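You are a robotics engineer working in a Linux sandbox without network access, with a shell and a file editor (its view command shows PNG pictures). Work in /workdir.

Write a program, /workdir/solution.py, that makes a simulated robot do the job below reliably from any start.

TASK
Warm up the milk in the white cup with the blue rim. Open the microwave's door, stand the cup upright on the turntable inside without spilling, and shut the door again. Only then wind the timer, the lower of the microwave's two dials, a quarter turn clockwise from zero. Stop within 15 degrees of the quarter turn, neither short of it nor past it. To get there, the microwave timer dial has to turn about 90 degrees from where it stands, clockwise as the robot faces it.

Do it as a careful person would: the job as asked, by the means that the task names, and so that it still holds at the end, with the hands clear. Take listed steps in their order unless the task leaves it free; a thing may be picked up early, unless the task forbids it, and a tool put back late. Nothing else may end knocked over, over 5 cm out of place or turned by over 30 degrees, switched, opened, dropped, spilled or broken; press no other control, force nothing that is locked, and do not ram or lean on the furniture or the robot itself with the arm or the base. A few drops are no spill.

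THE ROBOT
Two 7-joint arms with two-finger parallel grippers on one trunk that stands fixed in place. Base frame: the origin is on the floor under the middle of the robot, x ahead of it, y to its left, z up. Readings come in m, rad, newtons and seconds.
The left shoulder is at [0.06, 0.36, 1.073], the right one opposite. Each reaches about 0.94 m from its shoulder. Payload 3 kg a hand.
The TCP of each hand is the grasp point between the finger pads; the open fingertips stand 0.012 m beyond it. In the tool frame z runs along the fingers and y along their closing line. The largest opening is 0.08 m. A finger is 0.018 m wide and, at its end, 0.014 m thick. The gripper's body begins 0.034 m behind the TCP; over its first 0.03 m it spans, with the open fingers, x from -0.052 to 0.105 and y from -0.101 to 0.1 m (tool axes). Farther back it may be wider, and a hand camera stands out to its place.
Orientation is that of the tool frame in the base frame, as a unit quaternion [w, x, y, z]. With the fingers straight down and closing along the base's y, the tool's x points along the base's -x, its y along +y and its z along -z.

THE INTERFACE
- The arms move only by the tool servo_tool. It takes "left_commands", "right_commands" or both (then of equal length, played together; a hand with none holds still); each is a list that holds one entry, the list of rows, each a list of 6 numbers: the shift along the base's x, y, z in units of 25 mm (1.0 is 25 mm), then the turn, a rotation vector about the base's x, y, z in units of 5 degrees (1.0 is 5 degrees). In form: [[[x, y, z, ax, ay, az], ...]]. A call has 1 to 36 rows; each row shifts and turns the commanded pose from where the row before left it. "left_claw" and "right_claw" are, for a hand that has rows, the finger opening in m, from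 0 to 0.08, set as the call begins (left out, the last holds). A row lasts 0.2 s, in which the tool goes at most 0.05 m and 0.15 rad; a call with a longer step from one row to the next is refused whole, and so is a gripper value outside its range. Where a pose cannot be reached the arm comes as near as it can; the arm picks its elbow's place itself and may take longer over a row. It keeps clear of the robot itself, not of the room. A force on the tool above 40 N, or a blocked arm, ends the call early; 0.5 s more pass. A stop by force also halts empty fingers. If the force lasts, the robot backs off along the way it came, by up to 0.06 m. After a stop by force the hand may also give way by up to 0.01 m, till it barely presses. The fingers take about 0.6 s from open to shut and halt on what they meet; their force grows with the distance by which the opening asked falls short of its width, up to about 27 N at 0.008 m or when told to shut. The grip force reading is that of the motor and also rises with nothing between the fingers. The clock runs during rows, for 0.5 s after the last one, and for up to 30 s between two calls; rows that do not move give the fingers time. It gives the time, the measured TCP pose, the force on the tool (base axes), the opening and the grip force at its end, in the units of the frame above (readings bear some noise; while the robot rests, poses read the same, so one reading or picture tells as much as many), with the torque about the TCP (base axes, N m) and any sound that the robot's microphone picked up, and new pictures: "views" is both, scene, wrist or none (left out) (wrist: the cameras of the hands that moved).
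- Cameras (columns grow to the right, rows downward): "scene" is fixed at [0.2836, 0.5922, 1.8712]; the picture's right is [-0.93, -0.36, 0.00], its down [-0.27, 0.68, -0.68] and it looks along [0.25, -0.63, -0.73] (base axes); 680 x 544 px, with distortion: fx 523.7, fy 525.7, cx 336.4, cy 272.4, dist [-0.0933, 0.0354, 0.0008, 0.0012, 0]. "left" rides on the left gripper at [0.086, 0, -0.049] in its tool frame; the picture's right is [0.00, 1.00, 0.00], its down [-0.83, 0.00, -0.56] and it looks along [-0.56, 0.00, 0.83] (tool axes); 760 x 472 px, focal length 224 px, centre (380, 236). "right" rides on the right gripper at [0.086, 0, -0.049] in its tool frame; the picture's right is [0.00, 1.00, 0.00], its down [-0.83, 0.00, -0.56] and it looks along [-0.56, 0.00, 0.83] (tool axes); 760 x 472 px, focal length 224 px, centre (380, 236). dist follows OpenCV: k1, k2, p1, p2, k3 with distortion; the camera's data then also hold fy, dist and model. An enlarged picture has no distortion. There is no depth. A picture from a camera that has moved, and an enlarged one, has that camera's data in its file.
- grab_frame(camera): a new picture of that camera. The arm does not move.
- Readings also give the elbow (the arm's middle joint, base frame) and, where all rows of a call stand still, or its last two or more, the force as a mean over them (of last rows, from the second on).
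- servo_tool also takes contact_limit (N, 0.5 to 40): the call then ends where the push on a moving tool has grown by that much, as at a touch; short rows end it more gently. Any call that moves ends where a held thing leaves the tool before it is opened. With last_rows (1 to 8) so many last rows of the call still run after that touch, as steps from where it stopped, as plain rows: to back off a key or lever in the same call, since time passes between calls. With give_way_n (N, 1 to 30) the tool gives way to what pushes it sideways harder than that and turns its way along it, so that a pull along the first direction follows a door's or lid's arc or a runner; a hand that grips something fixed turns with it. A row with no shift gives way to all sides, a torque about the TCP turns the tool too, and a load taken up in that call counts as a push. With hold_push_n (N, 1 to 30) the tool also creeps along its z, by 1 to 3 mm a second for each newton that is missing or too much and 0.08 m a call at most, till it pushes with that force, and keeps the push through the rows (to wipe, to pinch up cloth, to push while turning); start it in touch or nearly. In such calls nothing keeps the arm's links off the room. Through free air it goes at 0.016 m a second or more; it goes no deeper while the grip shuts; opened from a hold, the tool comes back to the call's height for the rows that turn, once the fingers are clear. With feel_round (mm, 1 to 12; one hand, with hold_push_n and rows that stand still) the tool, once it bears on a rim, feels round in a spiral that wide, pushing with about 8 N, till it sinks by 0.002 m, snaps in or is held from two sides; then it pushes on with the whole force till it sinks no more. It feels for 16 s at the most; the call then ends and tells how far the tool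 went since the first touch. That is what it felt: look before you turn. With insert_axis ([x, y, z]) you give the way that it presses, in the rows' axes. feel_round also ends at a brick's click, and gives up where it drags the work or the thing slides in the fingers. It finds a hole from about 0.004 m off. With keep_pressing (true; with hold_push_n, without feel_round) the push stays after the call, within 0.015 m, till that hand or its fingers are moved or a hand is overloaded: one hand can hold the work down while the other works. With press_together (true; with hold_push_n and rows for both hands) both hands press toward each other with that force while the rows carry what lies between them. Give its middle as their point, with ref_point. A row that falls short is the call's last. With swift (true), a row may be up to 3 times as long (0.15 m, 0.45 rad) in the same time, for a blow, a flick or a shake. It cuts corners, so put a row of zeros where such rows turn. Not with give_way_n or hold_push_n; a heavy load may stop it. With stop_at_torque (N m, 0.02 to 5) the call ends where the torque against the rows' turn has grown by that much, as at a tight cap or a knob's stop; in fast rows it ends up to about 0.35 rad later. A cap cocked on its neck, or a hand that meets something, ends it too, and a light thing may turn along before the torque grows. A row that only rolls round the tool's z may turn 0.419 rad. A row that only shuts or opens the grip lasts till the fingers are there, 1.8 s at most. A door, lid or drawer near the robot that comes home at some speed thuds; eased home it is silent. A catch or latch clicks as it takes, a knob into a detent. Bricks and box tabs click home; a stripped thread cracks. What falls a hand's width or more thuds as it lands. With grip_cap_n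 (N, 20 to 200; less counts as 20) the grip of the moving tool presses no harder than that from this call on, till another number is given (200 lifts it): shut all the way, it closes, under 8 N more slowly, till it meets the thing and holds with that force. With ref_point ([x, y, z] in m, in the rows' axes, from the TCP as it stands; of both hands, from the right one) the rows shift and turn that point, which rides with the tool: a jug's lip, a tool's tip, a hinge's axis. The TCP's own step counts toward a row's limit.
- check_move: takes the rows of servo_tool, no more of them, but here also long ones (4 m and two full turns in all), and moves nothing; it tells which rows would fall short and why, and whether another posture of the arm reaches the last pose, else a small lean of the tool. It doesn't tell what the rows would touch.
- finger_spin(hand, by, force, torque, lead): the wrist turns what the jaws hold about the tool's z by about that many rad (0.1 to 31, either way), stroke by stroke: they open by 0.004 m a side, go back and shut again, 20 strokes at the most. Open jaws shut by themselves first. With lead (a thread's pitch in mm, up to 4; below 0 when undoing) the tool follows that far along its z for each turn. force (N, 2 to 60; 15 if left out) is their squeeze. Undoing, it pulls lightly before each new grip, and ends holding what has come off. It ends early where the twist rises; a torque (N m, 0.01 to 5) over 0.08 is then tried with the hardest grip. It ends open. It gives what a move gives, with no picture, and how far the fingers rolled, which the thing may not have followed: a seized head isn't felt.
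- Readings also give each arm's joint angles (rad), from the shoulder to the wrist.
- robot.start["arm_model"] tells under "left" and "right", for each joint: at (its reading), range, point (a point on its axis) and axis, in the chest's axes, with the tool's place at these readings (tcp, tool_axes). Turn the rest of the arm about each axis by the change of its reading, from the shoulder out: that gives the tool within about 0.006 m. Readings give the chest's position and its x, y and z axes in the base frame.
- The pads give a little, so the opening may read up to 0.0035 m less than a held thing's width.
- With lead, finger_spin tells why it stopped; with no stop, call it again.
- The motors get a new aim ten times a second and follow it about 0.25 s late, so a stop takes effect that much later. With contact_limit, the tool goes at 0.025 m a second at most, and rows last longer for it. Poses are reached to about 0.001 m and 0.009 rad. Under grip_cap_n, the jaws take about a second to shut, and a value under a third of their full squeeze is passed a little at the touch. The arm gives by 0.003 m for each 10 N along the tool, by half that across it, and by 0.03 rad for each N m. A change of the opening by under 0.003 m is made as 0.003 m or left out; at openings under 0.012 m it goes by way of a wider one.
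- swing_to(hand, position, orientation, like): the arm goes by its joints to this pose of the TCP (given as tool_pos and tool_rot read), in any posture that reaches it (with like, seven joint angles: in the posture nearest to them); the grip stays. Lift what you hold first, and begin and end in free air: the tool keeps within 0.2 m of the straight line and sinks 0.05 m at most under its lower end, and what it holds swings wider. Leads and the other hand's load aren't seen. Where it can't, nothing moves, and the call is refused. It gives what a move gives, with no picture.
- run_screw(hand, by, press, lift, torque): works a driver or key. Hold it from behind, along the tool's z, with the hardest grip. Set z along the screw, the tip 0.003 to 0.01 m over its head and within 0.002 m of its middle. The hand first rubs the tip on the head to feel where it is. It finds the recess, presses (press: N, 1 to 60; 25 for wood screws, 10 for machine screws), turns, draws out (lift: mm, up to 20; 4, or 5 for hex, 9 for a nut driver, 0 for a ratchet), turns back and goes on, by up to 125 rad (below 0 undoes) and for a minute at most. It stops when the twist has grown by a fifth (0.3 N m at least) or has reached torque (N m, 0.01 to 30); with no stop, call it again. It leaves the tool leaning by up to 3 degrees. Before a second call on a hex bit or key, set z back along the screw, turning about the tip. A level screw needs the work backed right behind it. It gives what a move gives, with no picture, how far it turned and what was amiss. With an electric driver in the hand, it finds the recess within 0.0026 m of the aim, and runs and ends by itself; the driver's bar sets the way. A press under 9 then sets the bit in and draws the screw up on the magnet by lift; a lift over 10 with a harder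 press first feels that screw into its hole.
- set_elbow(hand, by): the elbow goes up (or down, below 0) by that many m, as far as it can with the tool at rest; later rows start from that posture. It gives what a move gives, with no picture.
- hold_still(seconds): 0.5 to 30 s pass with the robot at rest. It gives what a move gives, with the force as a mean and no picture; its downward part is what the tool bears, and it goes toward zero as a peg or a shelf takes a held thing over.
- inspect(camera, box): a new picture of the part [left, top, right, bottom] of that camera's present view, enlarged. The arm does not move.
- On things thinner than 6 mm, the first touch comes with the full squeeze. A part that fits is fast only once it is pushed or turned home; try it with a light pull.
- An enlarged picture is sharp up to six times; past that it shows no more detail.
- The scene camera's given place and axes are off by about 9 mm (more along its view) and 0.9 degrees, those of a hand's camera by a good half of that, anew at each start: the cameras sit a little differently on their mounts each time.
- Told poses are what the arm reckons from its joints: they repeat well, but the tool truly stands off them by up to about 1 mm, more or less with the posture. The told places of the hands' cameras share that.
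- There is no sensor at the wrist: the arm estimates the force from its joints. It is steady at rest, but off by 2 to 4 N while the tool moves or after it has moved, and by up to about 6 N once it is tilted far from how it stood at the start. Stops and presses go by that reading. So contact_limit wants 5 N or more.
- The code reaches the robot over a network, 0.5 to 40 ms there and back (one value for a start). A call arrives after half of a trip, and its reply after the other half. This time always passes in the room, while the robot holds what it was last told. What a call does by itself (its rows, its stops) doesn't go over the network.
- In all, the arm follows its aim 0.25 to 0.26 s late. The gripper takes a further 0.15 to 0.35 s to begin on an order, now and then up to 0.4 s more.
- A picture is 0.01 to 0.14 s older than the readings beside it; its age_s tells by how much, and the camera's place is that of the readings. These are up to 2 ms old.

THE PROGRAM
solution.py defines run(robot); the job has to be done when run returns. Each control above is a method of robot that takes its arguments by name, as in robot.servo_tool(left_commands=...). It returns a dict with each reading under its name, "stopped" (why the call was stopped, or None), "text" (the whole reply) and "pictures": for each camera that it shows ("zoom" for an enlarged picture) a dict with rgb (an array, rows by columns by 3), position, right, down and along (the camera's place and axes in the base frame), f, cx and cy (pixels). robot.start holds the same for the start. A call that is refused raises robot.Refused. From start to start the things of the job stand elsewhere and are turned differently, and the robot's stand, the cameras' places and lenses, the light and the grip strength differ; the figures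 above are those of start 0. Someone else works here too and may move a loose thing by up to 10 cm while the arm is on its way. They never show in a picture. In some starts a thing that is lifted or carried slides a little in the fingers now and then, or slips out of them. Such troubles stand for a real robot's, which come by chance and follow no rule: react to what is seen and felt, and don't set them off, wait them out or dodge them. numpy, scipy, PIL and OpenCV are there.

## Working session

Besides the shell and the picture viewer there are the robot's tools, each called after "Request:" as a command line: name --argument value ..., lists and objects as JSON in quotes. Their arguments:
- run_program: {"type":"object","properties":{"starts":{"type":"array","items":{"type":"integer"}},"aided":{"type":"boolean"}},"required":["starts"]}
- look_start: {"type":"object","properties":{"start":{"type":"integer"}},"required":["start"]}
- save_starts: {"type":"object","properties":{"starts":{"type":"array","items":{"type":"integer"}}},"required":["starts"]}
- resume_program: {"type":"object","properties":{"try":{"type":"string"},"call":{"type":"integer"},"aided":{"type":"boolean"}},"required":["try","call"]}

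Start 0 reads:
time_s: 0.0
left_tool_pos: [0.385, 0.1433, 1.4292]
left_tool_rot: [0.0, -0.001, 1.0, 0.0]
left_ft_force: [0.0, 0.0, 0.0]
left_wrist_torque: [0.0, 0.0, 0.0]
left_finger_gap: 0.08
left_grip_force: 0.0
left_joint angles: [0.372, -0.293, 0.154, 1.424, 0.049, 2.007, 0.541]
left_elbow: [0.0428, 0.353, 1.3989]
right_tool_pos: [0.4253, -0.2331, 1.4077]
right_tool_rot: [0.0, -0.001, 1.0, 0.0]
right_ft_force: [0.0, 0.0, 0.0]
right_wrist_torque: [0.0, 0.0, 0.0]
right_finger_gap: 0.08
right_grip_force: 0.0
right_joint angles: [0.126, -0.349, 0.143, 1.543, 0.052, 1.944, 0.279]
right_elbow: [0.027, -0.352, 1.3979]
chest position: [0.0, -0.0001, 1.0729]
chest axes: [[1.0, 0.0, 0.0], [0.0, 1.0, 0.0], [0.0, 0.0, 1.0]]
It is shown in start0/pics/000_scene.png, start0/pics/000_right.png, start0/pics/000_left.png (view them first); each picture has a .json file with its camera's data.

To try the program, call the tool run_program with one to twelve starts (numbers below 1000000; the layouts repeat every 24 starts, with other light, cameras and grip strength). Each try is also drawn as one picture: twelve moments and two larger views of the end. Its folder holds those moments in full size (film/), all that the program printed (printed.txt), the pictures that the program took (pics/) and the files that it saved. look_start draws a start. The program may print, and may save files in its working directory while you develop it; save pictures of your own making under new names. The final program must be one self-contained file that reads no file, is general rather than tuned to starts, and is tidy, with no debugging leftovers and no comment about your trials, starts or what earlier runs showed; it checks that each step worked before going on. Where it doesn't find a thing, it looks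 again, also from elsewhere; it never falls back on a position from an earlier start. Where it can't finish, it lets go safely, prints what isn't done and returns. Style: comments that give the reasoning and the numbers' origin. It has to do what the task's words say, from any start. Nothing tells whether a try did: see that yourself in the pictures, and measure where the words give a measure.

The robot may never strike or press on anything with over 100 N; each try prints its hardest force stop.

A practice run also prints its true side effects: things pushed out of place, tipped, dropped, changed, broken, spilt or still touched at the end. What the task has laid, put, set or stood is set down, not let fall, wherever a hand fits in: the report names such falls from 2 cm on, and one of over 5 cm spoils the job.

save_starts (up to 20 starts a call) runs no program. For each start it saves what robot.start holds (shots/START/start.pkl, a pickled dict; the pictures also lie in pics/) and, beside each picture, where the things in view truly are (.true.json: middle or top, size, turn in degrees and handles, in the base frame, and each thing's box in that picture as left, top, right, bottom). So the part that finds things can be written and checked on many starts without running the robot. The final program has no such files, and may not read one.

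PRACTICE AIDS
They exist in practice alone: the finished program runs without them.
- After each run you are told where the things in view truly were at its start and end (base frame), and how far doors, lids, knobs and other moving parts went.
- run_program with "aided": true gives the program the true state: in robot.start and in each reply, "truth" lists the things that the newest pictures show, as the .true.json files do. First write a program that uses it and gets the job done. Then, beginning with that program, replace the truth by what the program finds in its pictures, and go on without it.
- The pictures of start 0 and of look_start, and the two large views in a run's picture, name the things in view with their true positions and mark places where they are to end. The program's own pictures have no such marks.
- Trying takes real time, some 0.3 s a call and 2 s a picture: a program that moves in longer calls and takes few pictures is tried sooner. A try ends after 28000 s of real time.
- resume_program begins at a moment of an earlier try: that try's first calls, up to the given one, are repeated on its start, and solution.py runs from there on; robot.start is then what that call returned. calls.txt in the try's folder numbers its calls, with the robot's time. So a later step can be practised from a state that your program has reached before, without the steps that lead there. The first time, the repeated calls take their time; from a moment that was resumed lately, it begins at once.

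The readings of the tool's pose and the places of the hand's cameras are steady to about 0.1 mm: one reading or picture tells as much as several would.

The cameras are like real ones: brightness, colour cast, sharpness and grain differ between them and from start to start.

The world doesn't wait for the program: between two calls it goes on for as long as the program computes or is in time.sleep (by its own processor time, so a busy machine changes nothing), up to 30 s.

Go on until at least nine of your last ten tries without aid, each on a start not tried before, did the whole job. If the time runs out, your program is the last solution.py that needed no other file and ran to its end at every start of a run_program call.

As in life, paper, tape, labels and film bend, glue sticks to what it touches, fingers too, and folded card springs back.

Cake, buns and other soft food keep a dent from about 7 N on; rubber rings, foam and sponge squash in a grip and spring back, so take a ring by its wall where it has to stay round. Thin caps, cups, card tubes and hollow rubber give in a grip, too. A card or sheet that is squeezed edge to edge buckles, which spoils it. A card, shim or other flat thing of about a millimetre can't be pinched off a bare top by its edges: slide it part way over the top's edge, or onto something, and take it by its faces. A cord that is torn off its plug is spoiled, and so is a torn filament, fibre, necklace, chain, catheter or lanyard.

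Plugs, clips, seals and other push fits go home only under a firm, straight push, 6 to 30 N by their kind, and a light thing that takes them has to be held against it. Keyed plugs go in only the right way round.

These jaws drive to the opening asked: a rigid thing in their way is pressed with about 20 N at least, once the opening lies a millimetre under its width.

```bash
cd /workdir; ls -laR . | head -50; cat start0/pics/*.json; nproc; free -g; python3 -c "import cv2, scipy, numpy; print(cv2.__version__, scipy.__version__, numpy.__version__)"
```

```text
.:
total 16
drwxr-xr-x  4 agent agent 4096 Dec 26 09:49 .
drwxr-xr-x 22 root  root  4096 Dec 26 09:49 ..
drwxr-xr-x  2 agent agent 4096 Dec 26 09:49 pics
drwxr-xr-x  3 agent agent 4096 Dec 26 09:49 start0

./pics:
total 8
drwxr-xr-x 2 agent agent 4096 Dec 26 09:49 .
drwxr-xr-x 4 agent agent 4096 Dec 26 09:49 ..

./start0:
total 12
drwxr-xr-x 3 agent agent 4096 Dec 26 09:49 .
drwxr-xr-x 4 agent agent 4096 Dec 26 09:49 ..
drwxr-xr-x 2 agent agent 4096 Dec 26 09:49 pics

./start0/pics:
total 1440
drwxr-xr-x 2 agent agent   4096 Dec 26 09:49 .
drwxr-xr-x 3 agent agent   4096 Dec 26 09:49 ..
-rw-r--r-- 1 agent agent    195 Jan  1  1970 000_left.json
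-rw-r--r-- 1 agent agent 510783 Jan  1  1970 000_left.png
-rw-r--r-- 1 agent agent    194 Jan  1  1970 000_right.json
-rw-r--r-- 1 agent agent 476426 Jan  1  1970 000_right.png
-rw-r--r-- 1 agent agent    274 Jan  1  1970 000_scene.json
-rw-r--r-- 1 agent agent 460438 Jan  1  1970 000_scene.png
{"position": [0.2981, 0.1437, 1.4784], "right": [-0.0003, 1.0, 0.0002], "down": [0.8264, 0.0001, 0.5631], "along": [0.5631, 0.0003, -0.8264], "f": 223.6, "cx": 380.0, "cy": 236.0, "age_s": 0.111}{"position": [0.3393, -0.2327, 1.4565], "right": [0.0006, 1.0, 0.0006], "down": [0.8265, -0.0009, 0.563], "along": [0.563, 0.0001, -0.8265], "f": 223.6, "cx": 380.0, "cy": 236.0, "age_s": 0.102}{"position": [0.2836, 0.5922, 1.8712], "right": [-0.931, -0.365, 0.0], "down": [-0.2678, 0.6831, -0.6795], "along": [0.248, -0.6326, -0.7337], "f": 523.7, "cx": 336.4, "cy": 272.4, "fy": 525.7, "dist": [-0.0933, 0.0354, 0.0008, 0.0012, 0], "model": "radial", "age_s": 0.116}2
               total        used        free      shared  buff/cache   available
Mem:               3           0           3           0           0           3
Swap:              0           0           0
4.12.0 1.16.1 2.3.5
```

View /workdir/start0/pics/000_scene.png

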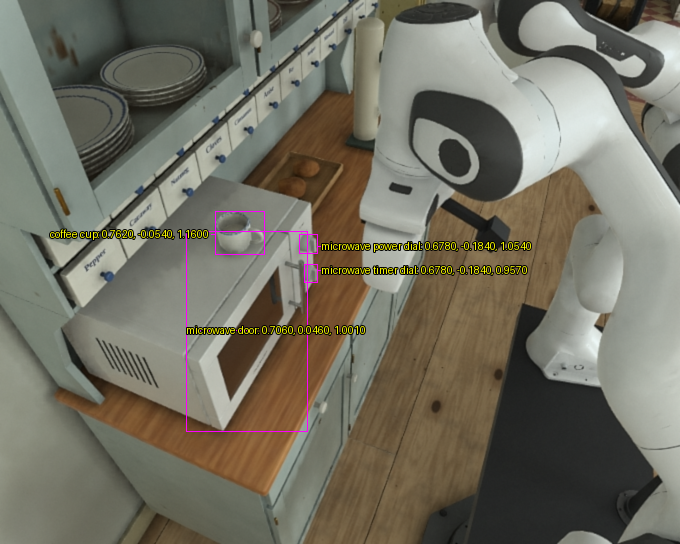

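View /workdir/start0/pics/000_right.png

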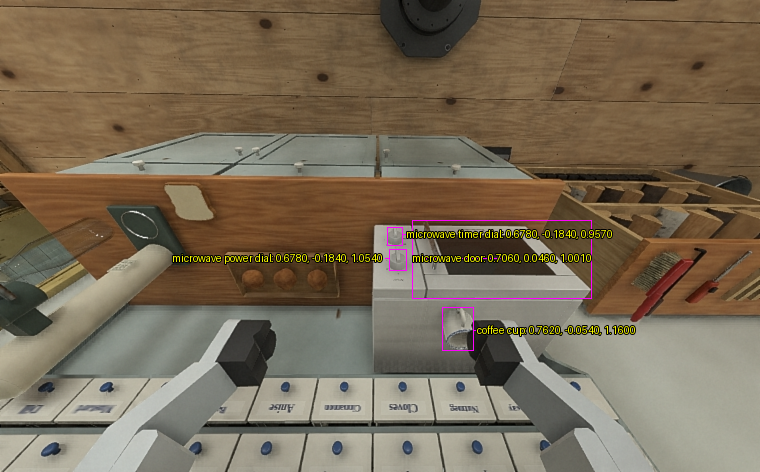

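View /workdir/start0/pics/000_left.png

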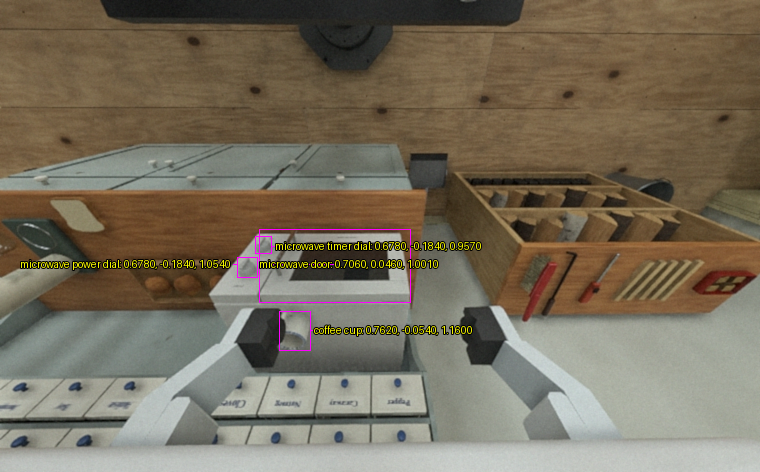

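Request:
save_starts --starts '[0,1,2,3,4,5,6,7,8,9,10,11,12,13,14,15,16,17,18,19]'

```text
shots/0: start.pkl, pics/000_scene.true.json, pics/000_right.true.json, pics/000_left.true.json
shots/1: start.pkl, pics/000_scene.true.json, pics/000_right.true.json, pics/000_left.true.json
shots/2: start.pkl, pics/000_scene.true.json, pics/000_right.true.json, pics/000_left.true.json
shots/3: start.pkl, pics/000_scene.true.json, pics/000_right.true.json, pics/000_left.true.json
shots/4: start.pkl, pics/000_scene.true.json, pics/000_right.true.json, pics/000_left.true.json
shots/5: start.pkl, pics/000_scene.true.json, pics/000_right.true.json, pics/000_left.true.json
shots/6: start.pkl, pics/000_scene.true.json, pics/000_right.true.json, pics/000_left.true.json
shots/7: start.pkl, pics/000_scene.true.json, pics/000_right.true.json, pics/000_left.true.json
shots/8: start.pkl, pics/000_scene.true.json, pics/000_right.true.json, pics/000_left.true.json
shots/9: start.pkl, pics/000_scene.true.json, pics/000_right.true.json, pics/000_left.true.json
shots/10: start.pkl, pics/000_scene.true.json, pics/000_right.true.json, pics/000_left.true.json
shots/11: start.pkl, pics/000_scene.true.json, pics/000_right.true.json, pics/000_left.true.json
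shots/12: start.pkl, pics/000_scene.true.json, pics/000_right.true.json, pics/000_left.true.json
shots/13: start.pkl, pics/000_scene.true.json, pics/000_right.true.json, pics/000_left.true.json
shots/14: start.pkl, pics/000_scene.true.json, pics/000_right.true.json, pics/000_left.true.json
shots/15: start.pkl, pics/000_scene.true.json, pics/000_right.true.json, pics/000_left.true.json
shots/16: start.pkl, pics/000_scene.true.json, pics/000_right.true.json, pics/000_left.true.json
shots/17: start.pkl, pics/000_scene.true.json, pics/000_right.true.json, pics/000_left.true.json
shots/18: start.pkl, pics/000_scene.true.json, pics/000_right.true.json, pics/000_left.true.json
shots/19: start.pkl, pics/000_scene.true.json, pics/000_right.true.json, pics/000_left.true.json
```

Request:
save_starts --starts '[20,21,22,23,24,25,26,27]'

```text
shots/20: start.pkl, pics/000_scene.true.json, pics/000_right.true.json, pics/000_left.true.json
shots/21: start.pkl, pics/000_scene.true.json, pics/000_right.true.json, pics/000_left.true.json
shots/22: start.pkl, pics/000_scene.true.json, pics/000_right.true.json, pics/000_left.true.json
shots/23: start.pkl, pics/000_scene.true.json, pics/000_right.true.json, pics/000_left.true.json
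shots/24: start.pkl, pics/000_scene.true.json, pics/000_right.true.json, pics/000_left.true.json
shots/25: start.pkl, pics/000_scene.true.json, pics/000_right.true.json, pics/000_left.true.json
shots/26: start.pkl, pics/000_scene.true.json, pics/000_right.true.json, pics/000_left.true.json
shots/27: start.pkl, pics/000_scene.true.json, pics/000_right.true.json, pics/000_left.true.json
```

```bash
cd /workdir; cat shots/0/pics/000_scene.true.json; echo; cat shots/0/pics/000_right.true.json; echo; ls shots/0/pics; python3 -c "
import pickle
d=pickle.load(open('shots/0/start.pkl','rb'))
for k,v in d.items():
    if k=='pictures':
        for c,p in v.items(): print(c,{a:(b if a!='rgb' else b.shape) for a,b in p.items()})
    else: print(k,':',v)
"
```

```text
{"time_s": 0.0, "things": [{"name": "microwave door", "centre": [0.706, 0.046, 1.001], "handles": [[0.654, -0.099, 1.001]], "moves": "turns", "axis": [0.0, 0.0, -1.0], "pivot": [0.692, 0.218, 0.995], "now": 0.0, "shut_open": [0.0, 100.0], "box": [186, 231, 307, 431]}, {"name": "coffee cup", "centre": [0.762, -0.054, 1.16], "size": [0.097, 0.065, 0.06], "yaw": -172.0, "tilt": 0, "foot_top_z": [1.13, 1.19], "box": [215, 211, 264, 254]}, {"name": "microwave timer dial", "centre": [0.678, -0.184, 0.957], "handles": [[0.678, -0.184, 0.957]], "moves": "turns", "axis": [1.0, 0.0, 0.0], "pivot": [0.692, -0.184, 0.957], "now": 0.0, "shut_open": [0.0, 300.0], "box": [304, 264, 317, 282]}, {"name": "microwave power dial", "centre": [0.678, -0.184, 1.054], "handles": [[0.678, -0.184, 1.054]], "moves": "turns", "axis": [1.0, 0.0, 0.0], "pivot": [0.692, -0.184, 1.054], "now": 180.0, "shut_open": [0.0, 180.0], "box": [299, 234, 317, 253]}]}
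{"time_s": 0.0, "things": [{"name": "microwave door", "centre": [0.706, 0.046, 1.001], "handles": [[0.654, -0.099, 1.001]], "moves": "turns", "axis": [0.0, 0.0, -1.0], "pivot": [0.692, 0.218, 0.995], "now": 0.0, "shut_open": [0.0, 100.0], "box": [412, 220, 591, 298]}, {"name": "coffee cup", "centre": [0.762, -0.054, 1.16], "size": [0.097, 0.065, 0.06], "yaw": -172.0, "tilt": 0, "foot_top_z": [1.13, 1.19], "box": [442, 307, 473, 350]}, {"name": "microwave timer dial", "centre": [0.678, -0.184, 0.957], "handles": [[0.678, -0.184, 0.957]], "moves": "turns", "axis": [1.0, 0.0, 0.0], "pivot": [0.692, -0.184, 0.957], "now": 0.0, "shut_open": [0.0, 300.0], "box": [387, 227, 402, 245]}, {"name": "microwave power dial", "centre": [0.678, -0.184, 1.054], "handles": [[0.678, -0.184, 1.054]], "moves": "turns", "axis": [1.0, 0.0, 0.0], "pivot": [0.692, -0.184, 1.054], "now": 180.0, "shut_open": [0.0, 180.0], "box": [389, 249, 406, 270]}]}
000_left.json
000_left.png
000_left.true.json
000_right.json
000_right.png
000_right.true.json
000_scene.json
000_scene.png
000_scene.true.json
stopped : None
text : time_s: 0.0
left_tool_pos: [0.385, 0.1433, 1.4292]
left_tool_rot: [0.0, -0.001, 1.0, 0.0]
left_ft_force: [0.0, 0.0, 0.0]
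left_wrist_torque: [0.0, 0.0, 0.0]
left_finger_gap: 0.08
left_grip_force: 0.0
left_joint angles: [0.372, -0.293, 0.154, 1.424, 0.049, 2.007, 0.541]
left_elbow: [0.0428, 0.353, 1.3989]
right_tool_pos: [0.4253, -0.2331, 1.4077]
right_tool_rot: [0.0, -0.001, 1.0, 0.0]
right_ft_force: [0.0, 0.0, 0.0]
right_wrist_torque: [0.0, 0.0, 0.0]
right_finger_gap: 0.08
right_grip_force: 0.0
right_joint angles: [0.126, -0.349, 0.143, 1.543, 0.052, 1.944, 0.279]
right_elbow: [0.027, -0.352, 1.3979]
chest position: [0.0, -0.0001, 1.0729]
chest axes: [[1.0, 0.0, 0.0], [0.0, 1.0, 0.0], [0.0, 0.0, 1.0]]
time_s : 0.0
left_tool_pos : [0.385, 0.1433, 1.4292]
left_tool_rot : [0.0, -0.001, 1.0, 0.0]
left_ft_force : [0.0, 0.0, 0.0]
left_wrist_torque : [0.0, 0.0, 0.0]
left_finger_gap : 0.08
left_grip_force : 0.0
left_joint angles : [0.372, -0.293, 0.154, 1.424, 0.049, 2.007, 0.541]
left_elbow : [0.0428, 0.353, 1.3989]
right_tool_pos : [0.4253, -0.2331, 1.4077]
right_tool_rot : [0.0, -0.001, 1.0, 0.0]
right_ft_force : [0.0, 0.0, 0.0]
right_wrist_torque : [0.0, 0.0, 0.0]
right_finger_gap : 0.08
right_grip_force : 0.0
right_joint angles : [0.126, -0.349, 0.143, 1.543, 0.052, 1.944, 0.279]
right_elbow : [0.027, -0.352, 1.3979]
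chest position : [0.0, -0.0001, 1.0729]
chest axes : [[1.0, 0.0, 0.0], [0.0, 1.0, 0.0], [0.0, 0.0, 1.0]]
scene {'position': array([0.2836, 0.5922, 1.8712]), 'right': array([-0.931, -0.365,  0.   ]), 'down': array([-0.2678,  0.6831, -0.6795]), 'along': array([ 0.248 , -0.6326, -0.7337]), 'f': 523.7, 'cx': 336.4, 'cy': 272.4, 'fy': 525.7, 'dist': array([-0.0933,  0.0354,  0.0008,  0.0012,  0.    ]), 'model': 'radial', 'age_s': 0.116, 'rgb': (544, 680, 3)}
right {'position': array([ 0.3393, -0.2327,  1.4565]), 'right': array([6.e-04, 1.e+00, 6.e-04]), 'down': array([ 0.8265, -0.0009,  0.563 ]), 'along': array([ 5.630e-01,  1.000e-04, -8.265e-01]), 'f': 223.6, 'cx': 380.0, 'cy': 236.0, 'age_s': 0.102, 'rgb': (472, 760, 3)}
left {'position': array([0.2981, 0.1437, 1.4784]), 'right': array([-3.e-04,  1.e+00,  2.e-04]), 'down': array([8.264e-01, 1.000e-04, 5.631e-01]), 'along': array([ 5.631e-01,  3.000e-04, -8.264e-01]), 'f': 223.6, 'cx': 380.0, 'cy': 236.0, 'age_s': 0.111, 'rgb': (472, 760, 3)}
arm_model : {'left': {'at': [0.37123, -0.29374, 0.15446, 1.42401, 0.04904, 2.00713, 0.54158], 'range': [[-2.86234, 2.86234], [-1.72788, 1.72788], [-2.86234, 2.86234], [0.10472, 3.03687], [-2.86234, 2.86234], [-0.57596, 3.12414], [-3.64774, 2.07694]], 'point': [[0.06, 0.36, 0.0], [0.06, 0.36, 0.0], [-0.0253, 0.3932, 0.3025], [0.0428, 0.3531, 0.3261], [0.3093, 0.1886, 0.5632], [0.3093, 0.1886, 0.5632], [0.3848, 0.1434, 0.4562]], 'axis': [[0.0, 0.0, -1.0], [0.3628, 0.9319, 0.0], [0.2699, -0.1051, -0.9572], [0.4956, 0.8674, 0.0445], [-0.7772, 0.4658, -0.423], [0.5141, 0.8578, 0.0001], [-0.0004, 0.0002, 1.0]], 'slides': [False, False, False, False, False, False, False], 'tcp': [0.3849, 0.1434, 0.3562], 'tool_axes': [[-1.0, -0.0017, -0.0004], [-0.0017, 1.0, -0.0002], [0.0004, -0.0002, -1.0]]},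 'right': {'at': [0.12601, -0.34924, 0.14382, 1.5427, 0.05306, 1.94447, 0.2796], 'range': [[-2.86234, 2.86234], [-1.72788, 1.72788], [-2.86234, 2.86234], [0.10472, 3.03687], [-2.86234, 2.86234], [-0.57596, 3.12414], [-3.64774, 2.07694]], 'point': [[0.06, -0.36, 0.0], [0.06, -0.36, 0.0], [-0.0473, -0.3736, 0.2969], [0.0274, -0.3522, 0.3249], [0.3408, -0.2574, 0.5417], [0.3408, -0.2574, 0.5417], [0.4254, -0.233, 0.4347]], 'axis': [[0.0, 0.0, 1.0], [-0.1257, 0.9921, 0.0], [-0.3395, -0.043, 0.9396], [-0.2579, 0.9649, -0.049], [0.8947, 0.2577, 0.3649], [-0.2769, 0.9609, 0.0003], [-0.0002, 0.0003, -1.0]], 'slides': [False, False, False, False, False, False, False], 'tcp': [0.4253, -0.233, 0.3347], 'tool_axes': [[-1.0, -0.001, 0.0002], [-0.001, 1.0, 0.0003], [-0.0002, 0.0003, -1.0]]}}
```

```bash
cd /workdir; mkdir -p dev; cat > dev/mont.py <<'E'
import sys, cv2, numpy as np
def mont(files, out, cols=3, scale=1.0, labels=None):
    ims=[]
    for i,f in enumerate(files):
        im=cv2.imread(f) if isinstance(f,str) else f.copy()
        im=cv2.resize(im,None,fx=scale,fy=scale,interpolation=cv2.INTER_AREA if scale<1 else cv2.INTER_CUBIC)
        if labels: cv2.putText(im,str(labels[i]),(5,20),0,0.6,(0,255,255),2)
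        ims.append(im)
    h=max(i.shape[0] for i in ims); w=max(i.shape[1] for i in ims)
    rows=(len(ims)+cols-1)//cols
    M=np.zeros((rows*h,cols*w,3),np.uint8)
    for i,im in enumerate(ims):
        M[i//cols*h:i//cols*h+im.shape[0], i%cols*w:i%cols*w+im.shape[1]]=im
    cv2.imwrite(out,M)
E
python3 -c "
import sys; sys.path.insert(0,'dev')
from mont import mont
mont([f'shots/{i}/pics/000_scene.png' for i in range(12)],'dev/m1.png',4,0.7,range(12))
mont([f'shots/{i}/pics/000_scene.png' for i in range(12,24)],'dev/m2.png',4,0.7,range(12,24))
"
```

```text
(no output)
```

View /workdir/dev/m1.png

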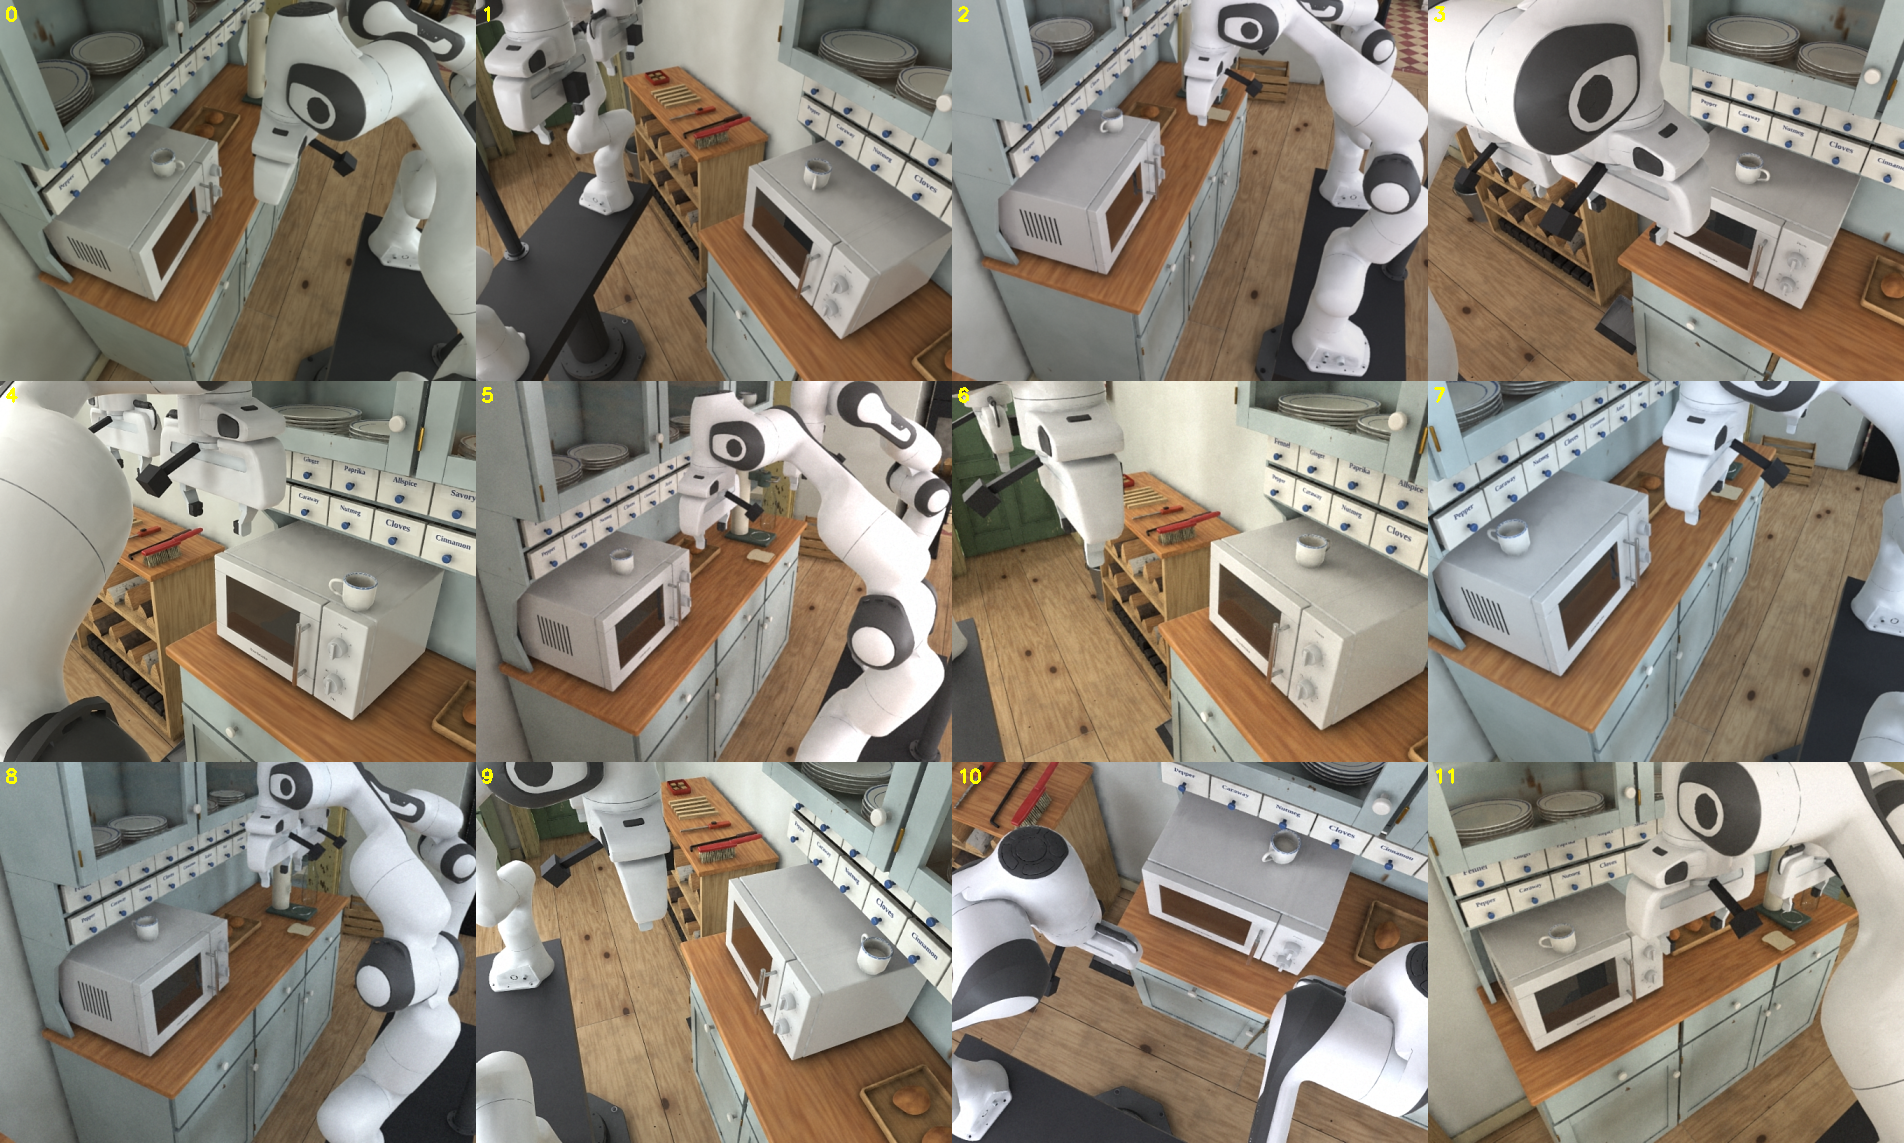

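View /workdir/dev/m2.png

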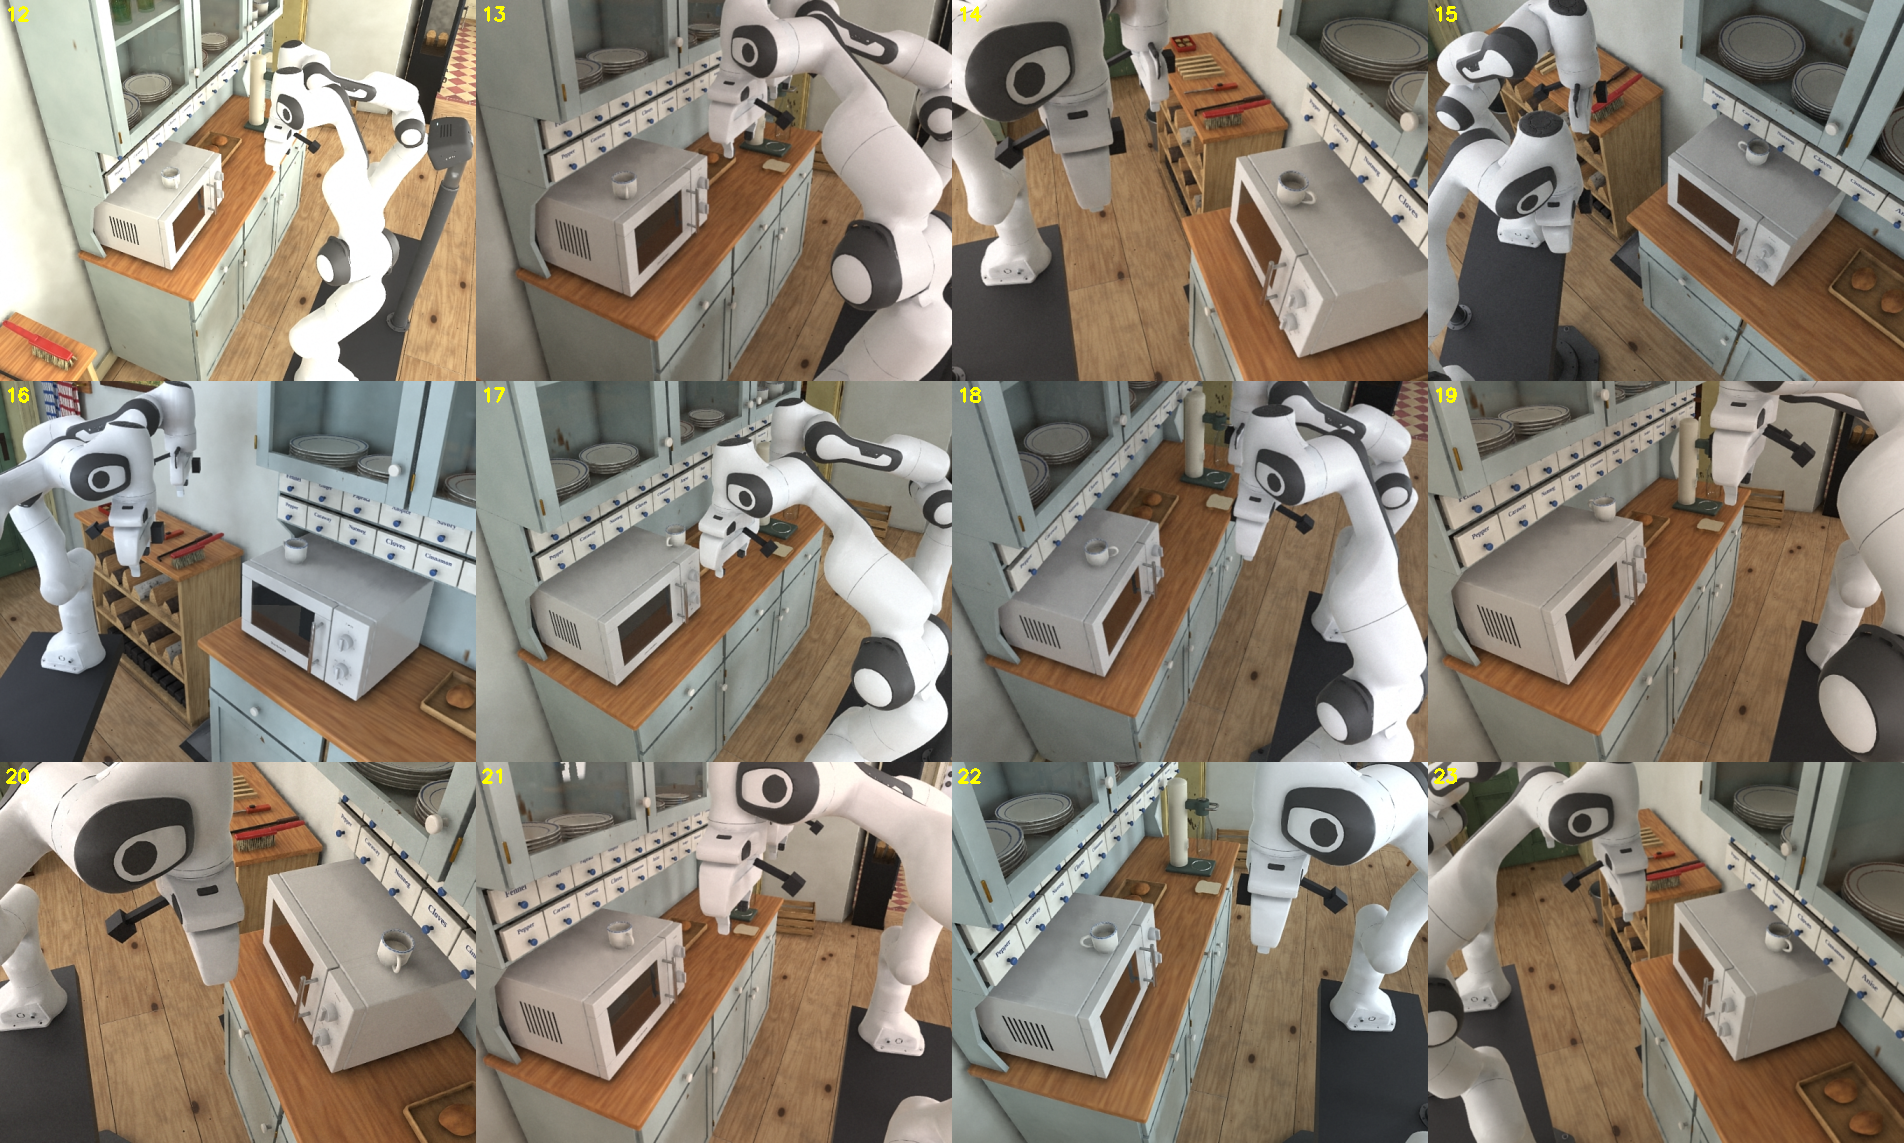

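```bash
cd /workdir; cat > dev/truth.py <<'E'
import json, pickle
def truth(s):
    T={}
    for c in ('scene','left','right'):
        for t in json.load(open(f'/workdir/shots/{s}/pics/000_{c}.true.json'))['things']:
            T.setdefault(t['name'],t)
    return T
def start(s): return pickle.load(open(f'/workdir/shots/{s}/start.pkl','rb'))
E
python3 -c "
import sys; sys.path.insert(0,'dev')
from truth import *
for s in range(28):
    T=truth(s); d=start(s)
    D=T['microwave door']; c=T.get('coffee cup',{}); t=T['microwave timer dial']; p=T['microwave power dial']
    print(s,'door',D['centre'],D['handles'],D['pivot'],D['axis'][2],D['shut_open'][1],'| t',t['centre'],t['axis'][:2],t['now'],t['shut_open'][1],'p',p['centre'][2],p['now'])
    print('    cup',c.get('centre'),c.get('size'),c.get('yaw'),c.get('foot_top_z'),[k for k in T if 'micro' not in k and k!='coffee cup'], 'chest',d['chest position'], d['left_tool_pos'], d['right_tool_pos'])
"
```

```text
0 door [0.706, 0.046, 1.001] [[0.654, -0.099, 1.001]] [0.692, 0.218, 0.995] -1.0 100.0 | t [0.678, -0.184, 0.957] [1.0, 0.0] 0.0 300.0 p 1.054 180.0
    cup [0.762, -0.054, 1.16] [0.097, 0.065, 0.06] -172.0 [1.13, 1.19] [] chest [0.0, -0.0001, 1.0729] [0.385, 0.1433, 1.4292] [0.4253, -0.2331, 1.4077]Traceback (most recent call last):
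  File "<string>", line 6, in <module>
    D=T['microwave door']; c=T.get('coffee cup',{}); t=T['microwave timer dial']; p=T['microwave power dial']
                                                                                    ~^^^^^^^^^^^^^^^^^^^^^^^^
KeyError: 'microwave power dial'
```

```bash
cd /workdir; python3 -c "
import sys; sys.path.insert(0,'dev')
from truth import *
import numpy as np
for s in range(28):
    T=truth(s); d=start(s)
    D=T['microwave door']; c=T.get('coffee cup',{}); t=T['microwave timer dial']; p=T.get('microwave power dial',{})
    yaw=np.degrees(np.arctan2(t['axis'][1],t['axis'][0]))
    print(s,'door',D['centre'],D['handles'],D['pivot'],'| t',t['centre'],'yaw %.1f'%yaw,t['now'],'p',p.get('now'))
    print('    cup',c.get('centre'),c.get('size'),c.get('yaw'),c.get('foot_top_z'),[k for k in T if 'micro' not in k and k!='coffee cup'], 'chest',d['chest position'][2], d['left_tool_pos'], d['right_tool_pos'])
"
```

```text
0 door [0.706, 0.046, 1.001] [[0.654, -0.099, 1.001]] [0.692, 0.218, 0.995] | t [0.678, -0.184, 0.957] yaw 0.0 0.0 p 180.0
    cup [0.762, -0.054, 1.16] [0.097, 0.065, 0.06] -172.0 [1.13, 1.19] [] chest 1.0729 [0.385, 0.1433, 1.4292] [0.4253, -0.2331, 1.4077]
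1 door [0.749, 0.108, 1.001] [[0.815, -0.032, 1.001]] [0.618, 0.219, 0.995] | t [0.892, -0.074, 0.957] yaw 45.0 0.0 p None
    cup [0.806, 0.176, 1.16] [0.097, 0.065, 0.06] -94.0 [1.13, 1.19] [] chest 1.073 [0.3194, 0.1026, 1.4482] [0.3617, -0.194, 1.4629]
2 door [0.706, 0.246, 1.001] [[0.654, 0.101, 1.001]] [0.692, 0.418, 0.995] | t [0.678, 0.016, 0.957] yaw 0.0 0.0 p 180.0
    cup [0.819, 0.069, 1.16] [0.097, 0.065, 0.06] 81.0 [1.13, 1.19] [] chest 1.0731 [0.4277, 0.3241, 1.4339] [0.4786, -0.08, 1.3462]
3 door [0.806, -0.254, 1.001] [[0.754, -0.399, 1.001]] [0.792, -0.082, 0.995] | t [0.778, -0.484, 0.957] yaw 0.0 0.0 p None
    cup [0.909, -0.294, 1.16] [0.097, 0.065, 0.06] -98.0 [1.13, 1.19] [] chest 1.0729 [0.4091, -0.0346, 1.3466] [0.3541, -0.3316, 1.464]
4 door [0.706, 0.046, 1.001] [[0.654, -0.099, 1.001]] [0.692, 0.218, 0.995] | t [0.678, -0.184, 0.957] yaw 0.0 0.0 p None
    cup [0.739, -0.166, 1.16] [0.097, 0.065, 0.06] 113.0 [1.13, 1.19] [] chest 1.073 [0.4511, 0.1786, 1.4135] [0.3773, -0.1625, 1.4236]
5 door [0.706, 0.146, 1.001] [[0.654, 0.001, 1.001]] [0.692, 0.318, 0.995] | t [0.678, -0.084, 0.957] yaw 0.0 0.0 p None
    cup [0.805, 0.075, 1.16] [0.097, 0.065, 0.06] -62.0 [1.13, 1.19] [] chest 1.073 [0.4014, 0.2723, 1.4273] [0.325, -0.085, 1.4499]
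6 door [0.806, -0.254, 1.001] [[0.754, -0.399, 1.001]] [0.792, -0.082, 0.995] | t [0.778, -0.484, 0.957] yaw 0.0 0.0 p None
    cup [0.946, -0.299, 1.16] [0.097, 0.065, 0.06] -1.0 [1.13, 1.19] [] chest 1.073 [0.3362, 0.0008, 1.3989] [0.3608, -0.4801, 1.4212]
7 door [0.756, 0.196, 1.001] [[0.704, 0.051, 1.001]] [0.742, 0.368, 0.995] | t [0.728, -0.033, 0.957] yaw 0.0 0.0 p None
    cup [0.914, 0.265, 1.16] [0.097, 0.065, 0.06] 17.0 [1.13, 1.19] [] chest 1.0729 [0.4473, 0.2847, 1.4118] [0.3981, -0.1009, 1.4048]
8 door [0.706, 0.146, 1.001] [[0.654, 0.001, 1.001]] [0.692, 0.318, 0.995] | t [0.678, -0.083, 0.957] yaw 0.0 0.0 p 180.0
    cup [0.856, 0.101, 1.16] [0.097, 0.065, 0.06] 1.0 [1.13, 1.19] [] chest 1.073 [0.3677, 0.1822, 1.4503] [0.4014, -0.083, 1.3971]
9 door [0.706, -0.054, 1.001] [[0.654, -0.199, 1.001]] [0.692, 0.118, 0.995] | t [0.678, -0.284, 0.957] yaw 0.0 0.0 p None
    cup [0.869, -0.294, 1.16] [0.097, 0.065, 0.06] 79.0 [1.13, 1.19] [] chest 1.0728 [0.3274, 0.0751, 1.4237] [0.3639, -0.3204, 1.4533]
10 door [0.706, -0.054, 1.001] [[0.654, -0.199, 1.001]] [0.692, 0.118, 0.995] | t [0.678, -0.284, 0.957] yaw 0.0 0.0 p 180.0
    cup [0.854, -0.164, 1.16] [0.097, 0.065, 0.06] 147.0 [1.13, 1.19] [] chest 1.0729 [0.4077, 0.0522, 1.3778] [0.4578, -0.3762, 1.3686]
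11 door [0.806, 0.346, 1.001] [[0.754, 0.201, 1.001]] [0.792, 0.518, 0.995] | t [0.778, 0.116, 0.957] yaw 0.0 0.0 p None
    cup [0.862, 0.362, 1.16] [0.097, 0.065, 0.06] 75.0 [1.13, 1.19] [] chest 1.0731 [0.3743, 0.3077, 1.4449] [0.41, -0.0218, 1.3707]
12 door [0.706, 0.046, 1.001] [[0.654, -0.099, 1.001]] [0.692, 0.218, 0.995] | t [0.678, -0.184, 0.957] yaw 0.0 0.0 p 180.0
    cup [0.764, 0.04, 1.16] [0.097, 0.065, 0.06] 142.0 [1.13, 1.19] [] chest 1.0729 [0.318, 0.107, 1.4367] [0.4214, -0.2402, 1.3678]
13 door [0.706, -0.004, 1.001] [[0.654, -0.149, 1.001]] [0.692, 0.168, 0.995] | t [0.678, -0.234, 0.957] yaw 0.0 0.0 p 180.0
    cup [0.761, 0.064, 1.16] [0.097, 0.065, 0.06] 133.0 [1.13, 1.19] [] chest 1.073 [0.3865, 0.1395, 1.413] [0.4532, -0.2772, 1.3967]
14 door [0.706, 0.046, 1.001] [[0.654, -0.099, 1.001]] [0.692, 0.218, 0.995] | t [0.678, -0.184, 0.957] yaw 0.0 0.0 p None
    cup [0.763, 0.02, 1.16] [0.097, 0.065, 0.06] -60.0 [1.13, 1.19] [] chest 1.0729 [0.4564, 0.1646, 1.394] [0.3082, -0.1336, 1.4517]
15 door [0.679, 0.249, 1.001] [[0.745, 0.11, 1.001]] [0.547, 0.361, 0.995] | t [0.822, 0.067, 0.957] yaw 45.0 0.0 p None
    cup [0.803, 0.353, 1.16] [0.097, 0.065, 0.06] 149.0 [1.13, 1.19] [] chest 1.073 [0.3527, 0.2112, 1.4671] [0.3325, -0.0504, 1.4216]
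16 door [0.749, 0.249, 1.001] [[0.815, 0.11, 1.001]] [0.618, 0.361, 0.995] | t [0.892, 0.067, 0.957] yaw 45.0 0.0 p None
    cup [0.774, 0.392, 1.16] [0.097, 0.065, 0.06] 125.0 [1.13, 1.19] ['fennel drawer', 'pepper drawer', 'dinner plate'] chest 1.0729 [0.4446, 0.3673, 1.3694] [0.408, -0.0398, 1.3467]
17 door [0.756, 0.196, 1.001] [[0.704, 0.051, 1.001]] [0.742, 0.368, 0.995] | t [0.728, -0.034, 0.957] yaw 0.0 0.0 p 180.0
    cup [0.823, -0.053, 1.16] [0.097, 0.065, 0.06] 98.0 [1.13, 1.19] [] chest 1.0729 [0.4244, 0.2352, 1.3745] [0.4703, -0.1195, 1.3693]
18 door [0.706, 0.046, 1.001] [[0.654, -0.099, 1.001]] [0.692, 0.218, 0.995] | t [0.678, -0.184, 0.957] yaw 0.0 0.0 p None
    cup [0.779, -0.01, 1.16] [0.097, 0.065, 0.06] -154.0 [1.13, 1.19] [] chest 1.0728 [0.3105, 0.1297, 1.4674] [0.4279, -0.2281, 1.43]
19 door [0.706, -0.004, 1.001] [[0.654, -0.149, 1.001]] [0.692, 0.168, 0.995] | t [0.678, -0.234, 0.957] yaw 0.0 0.0 p 180.0
    cup [0.823, -0.261, 1.16] [0.097, 0.065, 0.06] -5.0 [1.13, 1.19] [] chest 1.073 [0.3326, 0.0482, 1.4362] [0.4004, -0.2739, 1.3708]
20 door [0.756, 0.096, 1.001] [[0.704, -0.049, 1.001]] [0.742, 0.268, 0.995] | t [0.728, -0.134, 0.957] yaw 0.0 0.0 p None
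    cup [0.879, -0.109, 1.16] [0.097, 0.065, 0.06] -118.0 [1.13, 1.19] [] chest 1.0731 [0.3864, 0.1372, 1.4366] [0.444, -0.1953, 1.4082]
21 door [0.756, 0.096, 1.001] [[0.704, -0.049, 1.001]] [0.742, 0.268, 0.995] | t [0.728, -0.134, 0.957] yaw 0.0 0.0 p 180.0
    cup [0.822, 0.02, 1.16] [0.097, 0.065, 0.06] 158.0 [1.13, 1.19] [] chest 1.0731 [0.4235, 0.2359, 1.3929] [0.4496, -0.1812, 1.3968]
22 door [0.756, -0.004, 1.001] [[0.704, -0.149, 1.001]] [0.742, 0.168, 0.995] | t [0.728, -0.234, 0.957] yaw 0.0 0.0 p None
    cup [0.81, -0.053, 1.16] [0.097, 0.065, 0.06] 35.0 [1.13, 1.19] [] chest 1.073 [0.391, 0.1255, 1.4207] [0.3427, -0.2258, 1.4658]
23 door [0.706, -0.054, 1.001] [[0.654, -0.199, 1.001]] [0.692, 0.118, 0.995] | t [0.678, -0.284, 0.957] yaw 0.0 0.0 p None
    cup [0.875, -0.207, 1.16] [0.097, 0.065, 0.06] -87.0 [1.13, 1.19] [] chest 1.073 [0.3233, 0.0918, 1.4391] [0.4053, -0.2668, 1.4338]
24 door [0.706, 0.046, 1.001] [[0.654, -0.099, 1.001]] [0.692, 0.218, 0.995] | t [0.678, -0.184, 0.957] yaw 0.0 0.0 p 180.0
    cup [0.762, -0.054, 1.16] [0.097, 0.065, 0.06] -172.0 [1.13, 1.19] ['fennel drawer', 'pepper drawer', 'spice tin lid'] chest 1.073 [0.5098, 0.2264, 1.3659] [0.459, -0.2325, 1.3989]
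25 door [0.749, 0.108, 1.001] [[0.815, -0.032, 1.001]] [0.618, 0.219, 0.995] | t [0.892, -0.074, 0.957] yaw 45.0 0.0 p None
    cup [0.806, 0.176, 1.16] [0.097, 0.065, 0.06] -94.0 [1.13, 1.19] [] chest 1.0732 [0.3846, 0.1443, 1.4329] [0.4569, -0.1635, 1.3932]
26 door [0.706, 0.246, 1.001] [[0.654, 0.101, 1.001]] [0.692, 0.418, 0.995] | t [0.678, 0.016, 0.957] yaw 0.0 0.0 p None
    cup [0.819, 0.069, 1.16] [0.097, 0.065, 0.06] 81.0 [1.13, 1.19] [] chest 1.0728 [0.3303, 0.2446, 1.4732] [0.3323, -0.0509, 1.4207]
27 door [0.806, -0.254, 1.001] [[0.754, -0.399, 1.001]] [0.792, -0.082, 0.995] | t [0.778, -0.484, 0.957] yaw 0.0 0.0 p None
    cup [0.909, -0.294, 1.16] [0.097, 0.065, 0.06] -98.0 [1.13, 1.19] [] chest 1.0731 [0.4082, -0.0416, 1.3463] [0.3156, -0.3678, 1.4509]
```

```bash
cd /workdir
cat > dev/kin.py <<'E'
import numpy as np
from scipy.spatial.transform import Rotation as Rot
def quat2R(q): return Rot.from_quat([q[1],q[2],q[3],q[0]]).as_matrix()
def R2quat(R):
    q=Rot.from_matrix(R).as_quat(); return [float(q[3]),float(q[0]),float(q[1]),float(q[2])]
def rv(v): return Rot.from_rotvec(v).as_matrix()
def logR(R): return Rot.from_matrix(R).as_rotvec()
def poe(model,chest,q):
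    R=np.eye(3); t=np.zeros(3); out=[]
    for i in range(7):
        a=np.array(model['axis'][i]); a=a/np.linalg.norm(a); p=np.array(model['point'][i])
        Ri=rv(a*(q[i]-model['at'][i])); ti=p-Ri@p
        out.append((R@p+t+chest,R@a))
        t=R@ti+t; R=R@Ri
    return R@np.array(model['tcp'])+t+chest, R@np.array(model['tool_axes']).T, out
E
python3 -c "
import sys; sys.path.insert(0,'dev')
from truth import *; from kin import *
np.set_printoptions(precision=4,suppress=True)
for s in (0,5):
  d=start(s)
  for h in ('left','right'):
    m=d['arm_model'][h]
    p,R,o=poe(m,np.array(d['chest position']),np.zeros(7))
    print(h,p,R.T.ravel())
    for a in o: print('   ',a)
"
python3 -c "
import sys; sys.path.insert(0,'dev')
from mont import mont
import cv2
a=cv2.imread('shots/16/pics/000_scene.png')[0:300,80:330]
b=cv2.imread('shots/22/pics/000_scene.png')[50:300,380:630]
c=cv2.imread('shots/14/pics/000_scene.png')[50:320,30:330]
d=cv2.imread('shots/4/pics/000_scene.png')[0:260,150:430]
mont([a,b,c,d],'dev/m1.png',4,1.6)
"
```

```text
left [-0.028   0.3599  1.98  ] [ 1.      0.      0.     -0.      1.      0.0001 -0.     -0.0001  1.    ]
    (array([0.06  , 0.3599, 1.0729]), array([ 0.,  0., -1.]))
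    (array([0.06  , 0.3599, 1.0729]), array([0., 1., 0.]))
    (array([0.06  , 0.3599, 1.3889]), array([ 0.0001, -0.    , -1.    ]))
    (array([0.1424, 0.3599, 1.3889]), array([-0.0001,  1.    , -0.    ]))
    (array([0.06  , 0.3599, 1.773 ]), array([ 0.,  0., -1.]))
    (array([0.06  , 0.3599, 1.773 ]), array([-0.0001,  1.    ,  0.    ]))
    (array([-0.028 ,  0.3599,  1.88  ]), array([ 0.    ,  0.0001, -1.    ]))
right [-0.0279 -0.3601  1.9798] [ 1.     -0.0002  0.      0.0002  1.     -0.0001 -0.      0.0001  1.    ]
    (array([ 0.06  , -0.3601,  1.0729]), array([0., 0., 1.]))
    (array([ 0.06  , -0.3601,  1.0729]), array([-0.,  1.,  0.]))
    (array([ 0.06  , -0.3601,  1.3889]), array([-0.,  0.,  1.]))
    (array([ 0.1426, -0.3601,  1.3889]), array([0.0001, 1.    , 0.    ]))
    (array([ 0.0601, -0.3601,  1.7729]), array([0., 0., 1.]))
    (array([ 0.0601, -0.3601,  1.7729]), array([ 0.0002,  1.    , -0.    ]))
    (array([-0.028 , -0.3601,  1.8798]), array([-0.    ,  0.0001,  1.    ]))
left [-0.0279  0.36    1.98  ] [ 1.     -0.     -0.0001  0.      1.     -0.      0.0001  0.      1.    ]
    (array([0.06 , 0.36 , 1.073]), array([ 0.,  0., -1.]))
    (array([0.06 , 0.36 , 1.073]), array([0., 1., 0.]))
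    (array([0.0601, 0.36  , 1.389 ]), array([-0.0001,  0.    , -1.    ]))
    (array([0.1425, 0.36  , 1.389 ]), array([ 0.0001,  1.    , -0.    ]))
    (array([0.0601, 0.36  , 1.773 ]), array([-0.0001, -0.    , -1.    ]))
    (array([0.0601, 0.36  , 1.773 ]), array([ 0.,  1., -0.]))
    (array([-0.0279,  0.36  ,  1.88  ]), array([-0.0001, -0.    , -1.    ]))
right [-0.028  -0.3599  1.9799] [ 1.  0. -0. -0.  1. -0.  0.  0.  1.]
    (array([ 0.06 , -0.36 ,  1.073]), array([0., 0., 1.]))
    (array([ 0.06 , -0.36 ,  1.073]), array([0.0001, 1.    , 0.    ]))
    (array([ 0.0601, -0.36  ,  1.389 ]), array([-0.0001,  0.    ,  1.    ]))
    (array([ 0.1425, -0.36  ,  1.389 ]), array([ 0.0002,  1.    , -0.    ]))
    (array([ 0.06  , -0.3599,  1.773 ]), array([0.    , 0.0001, 1.    ]))
    (array([ 0.06  , -0.3599,  1.773 ]), array([ 0.0001,  1.    , -0.    ]))
    (array([-0.028 , -0.36  ,  1.8799]), array([0., 0., 1.]))
```

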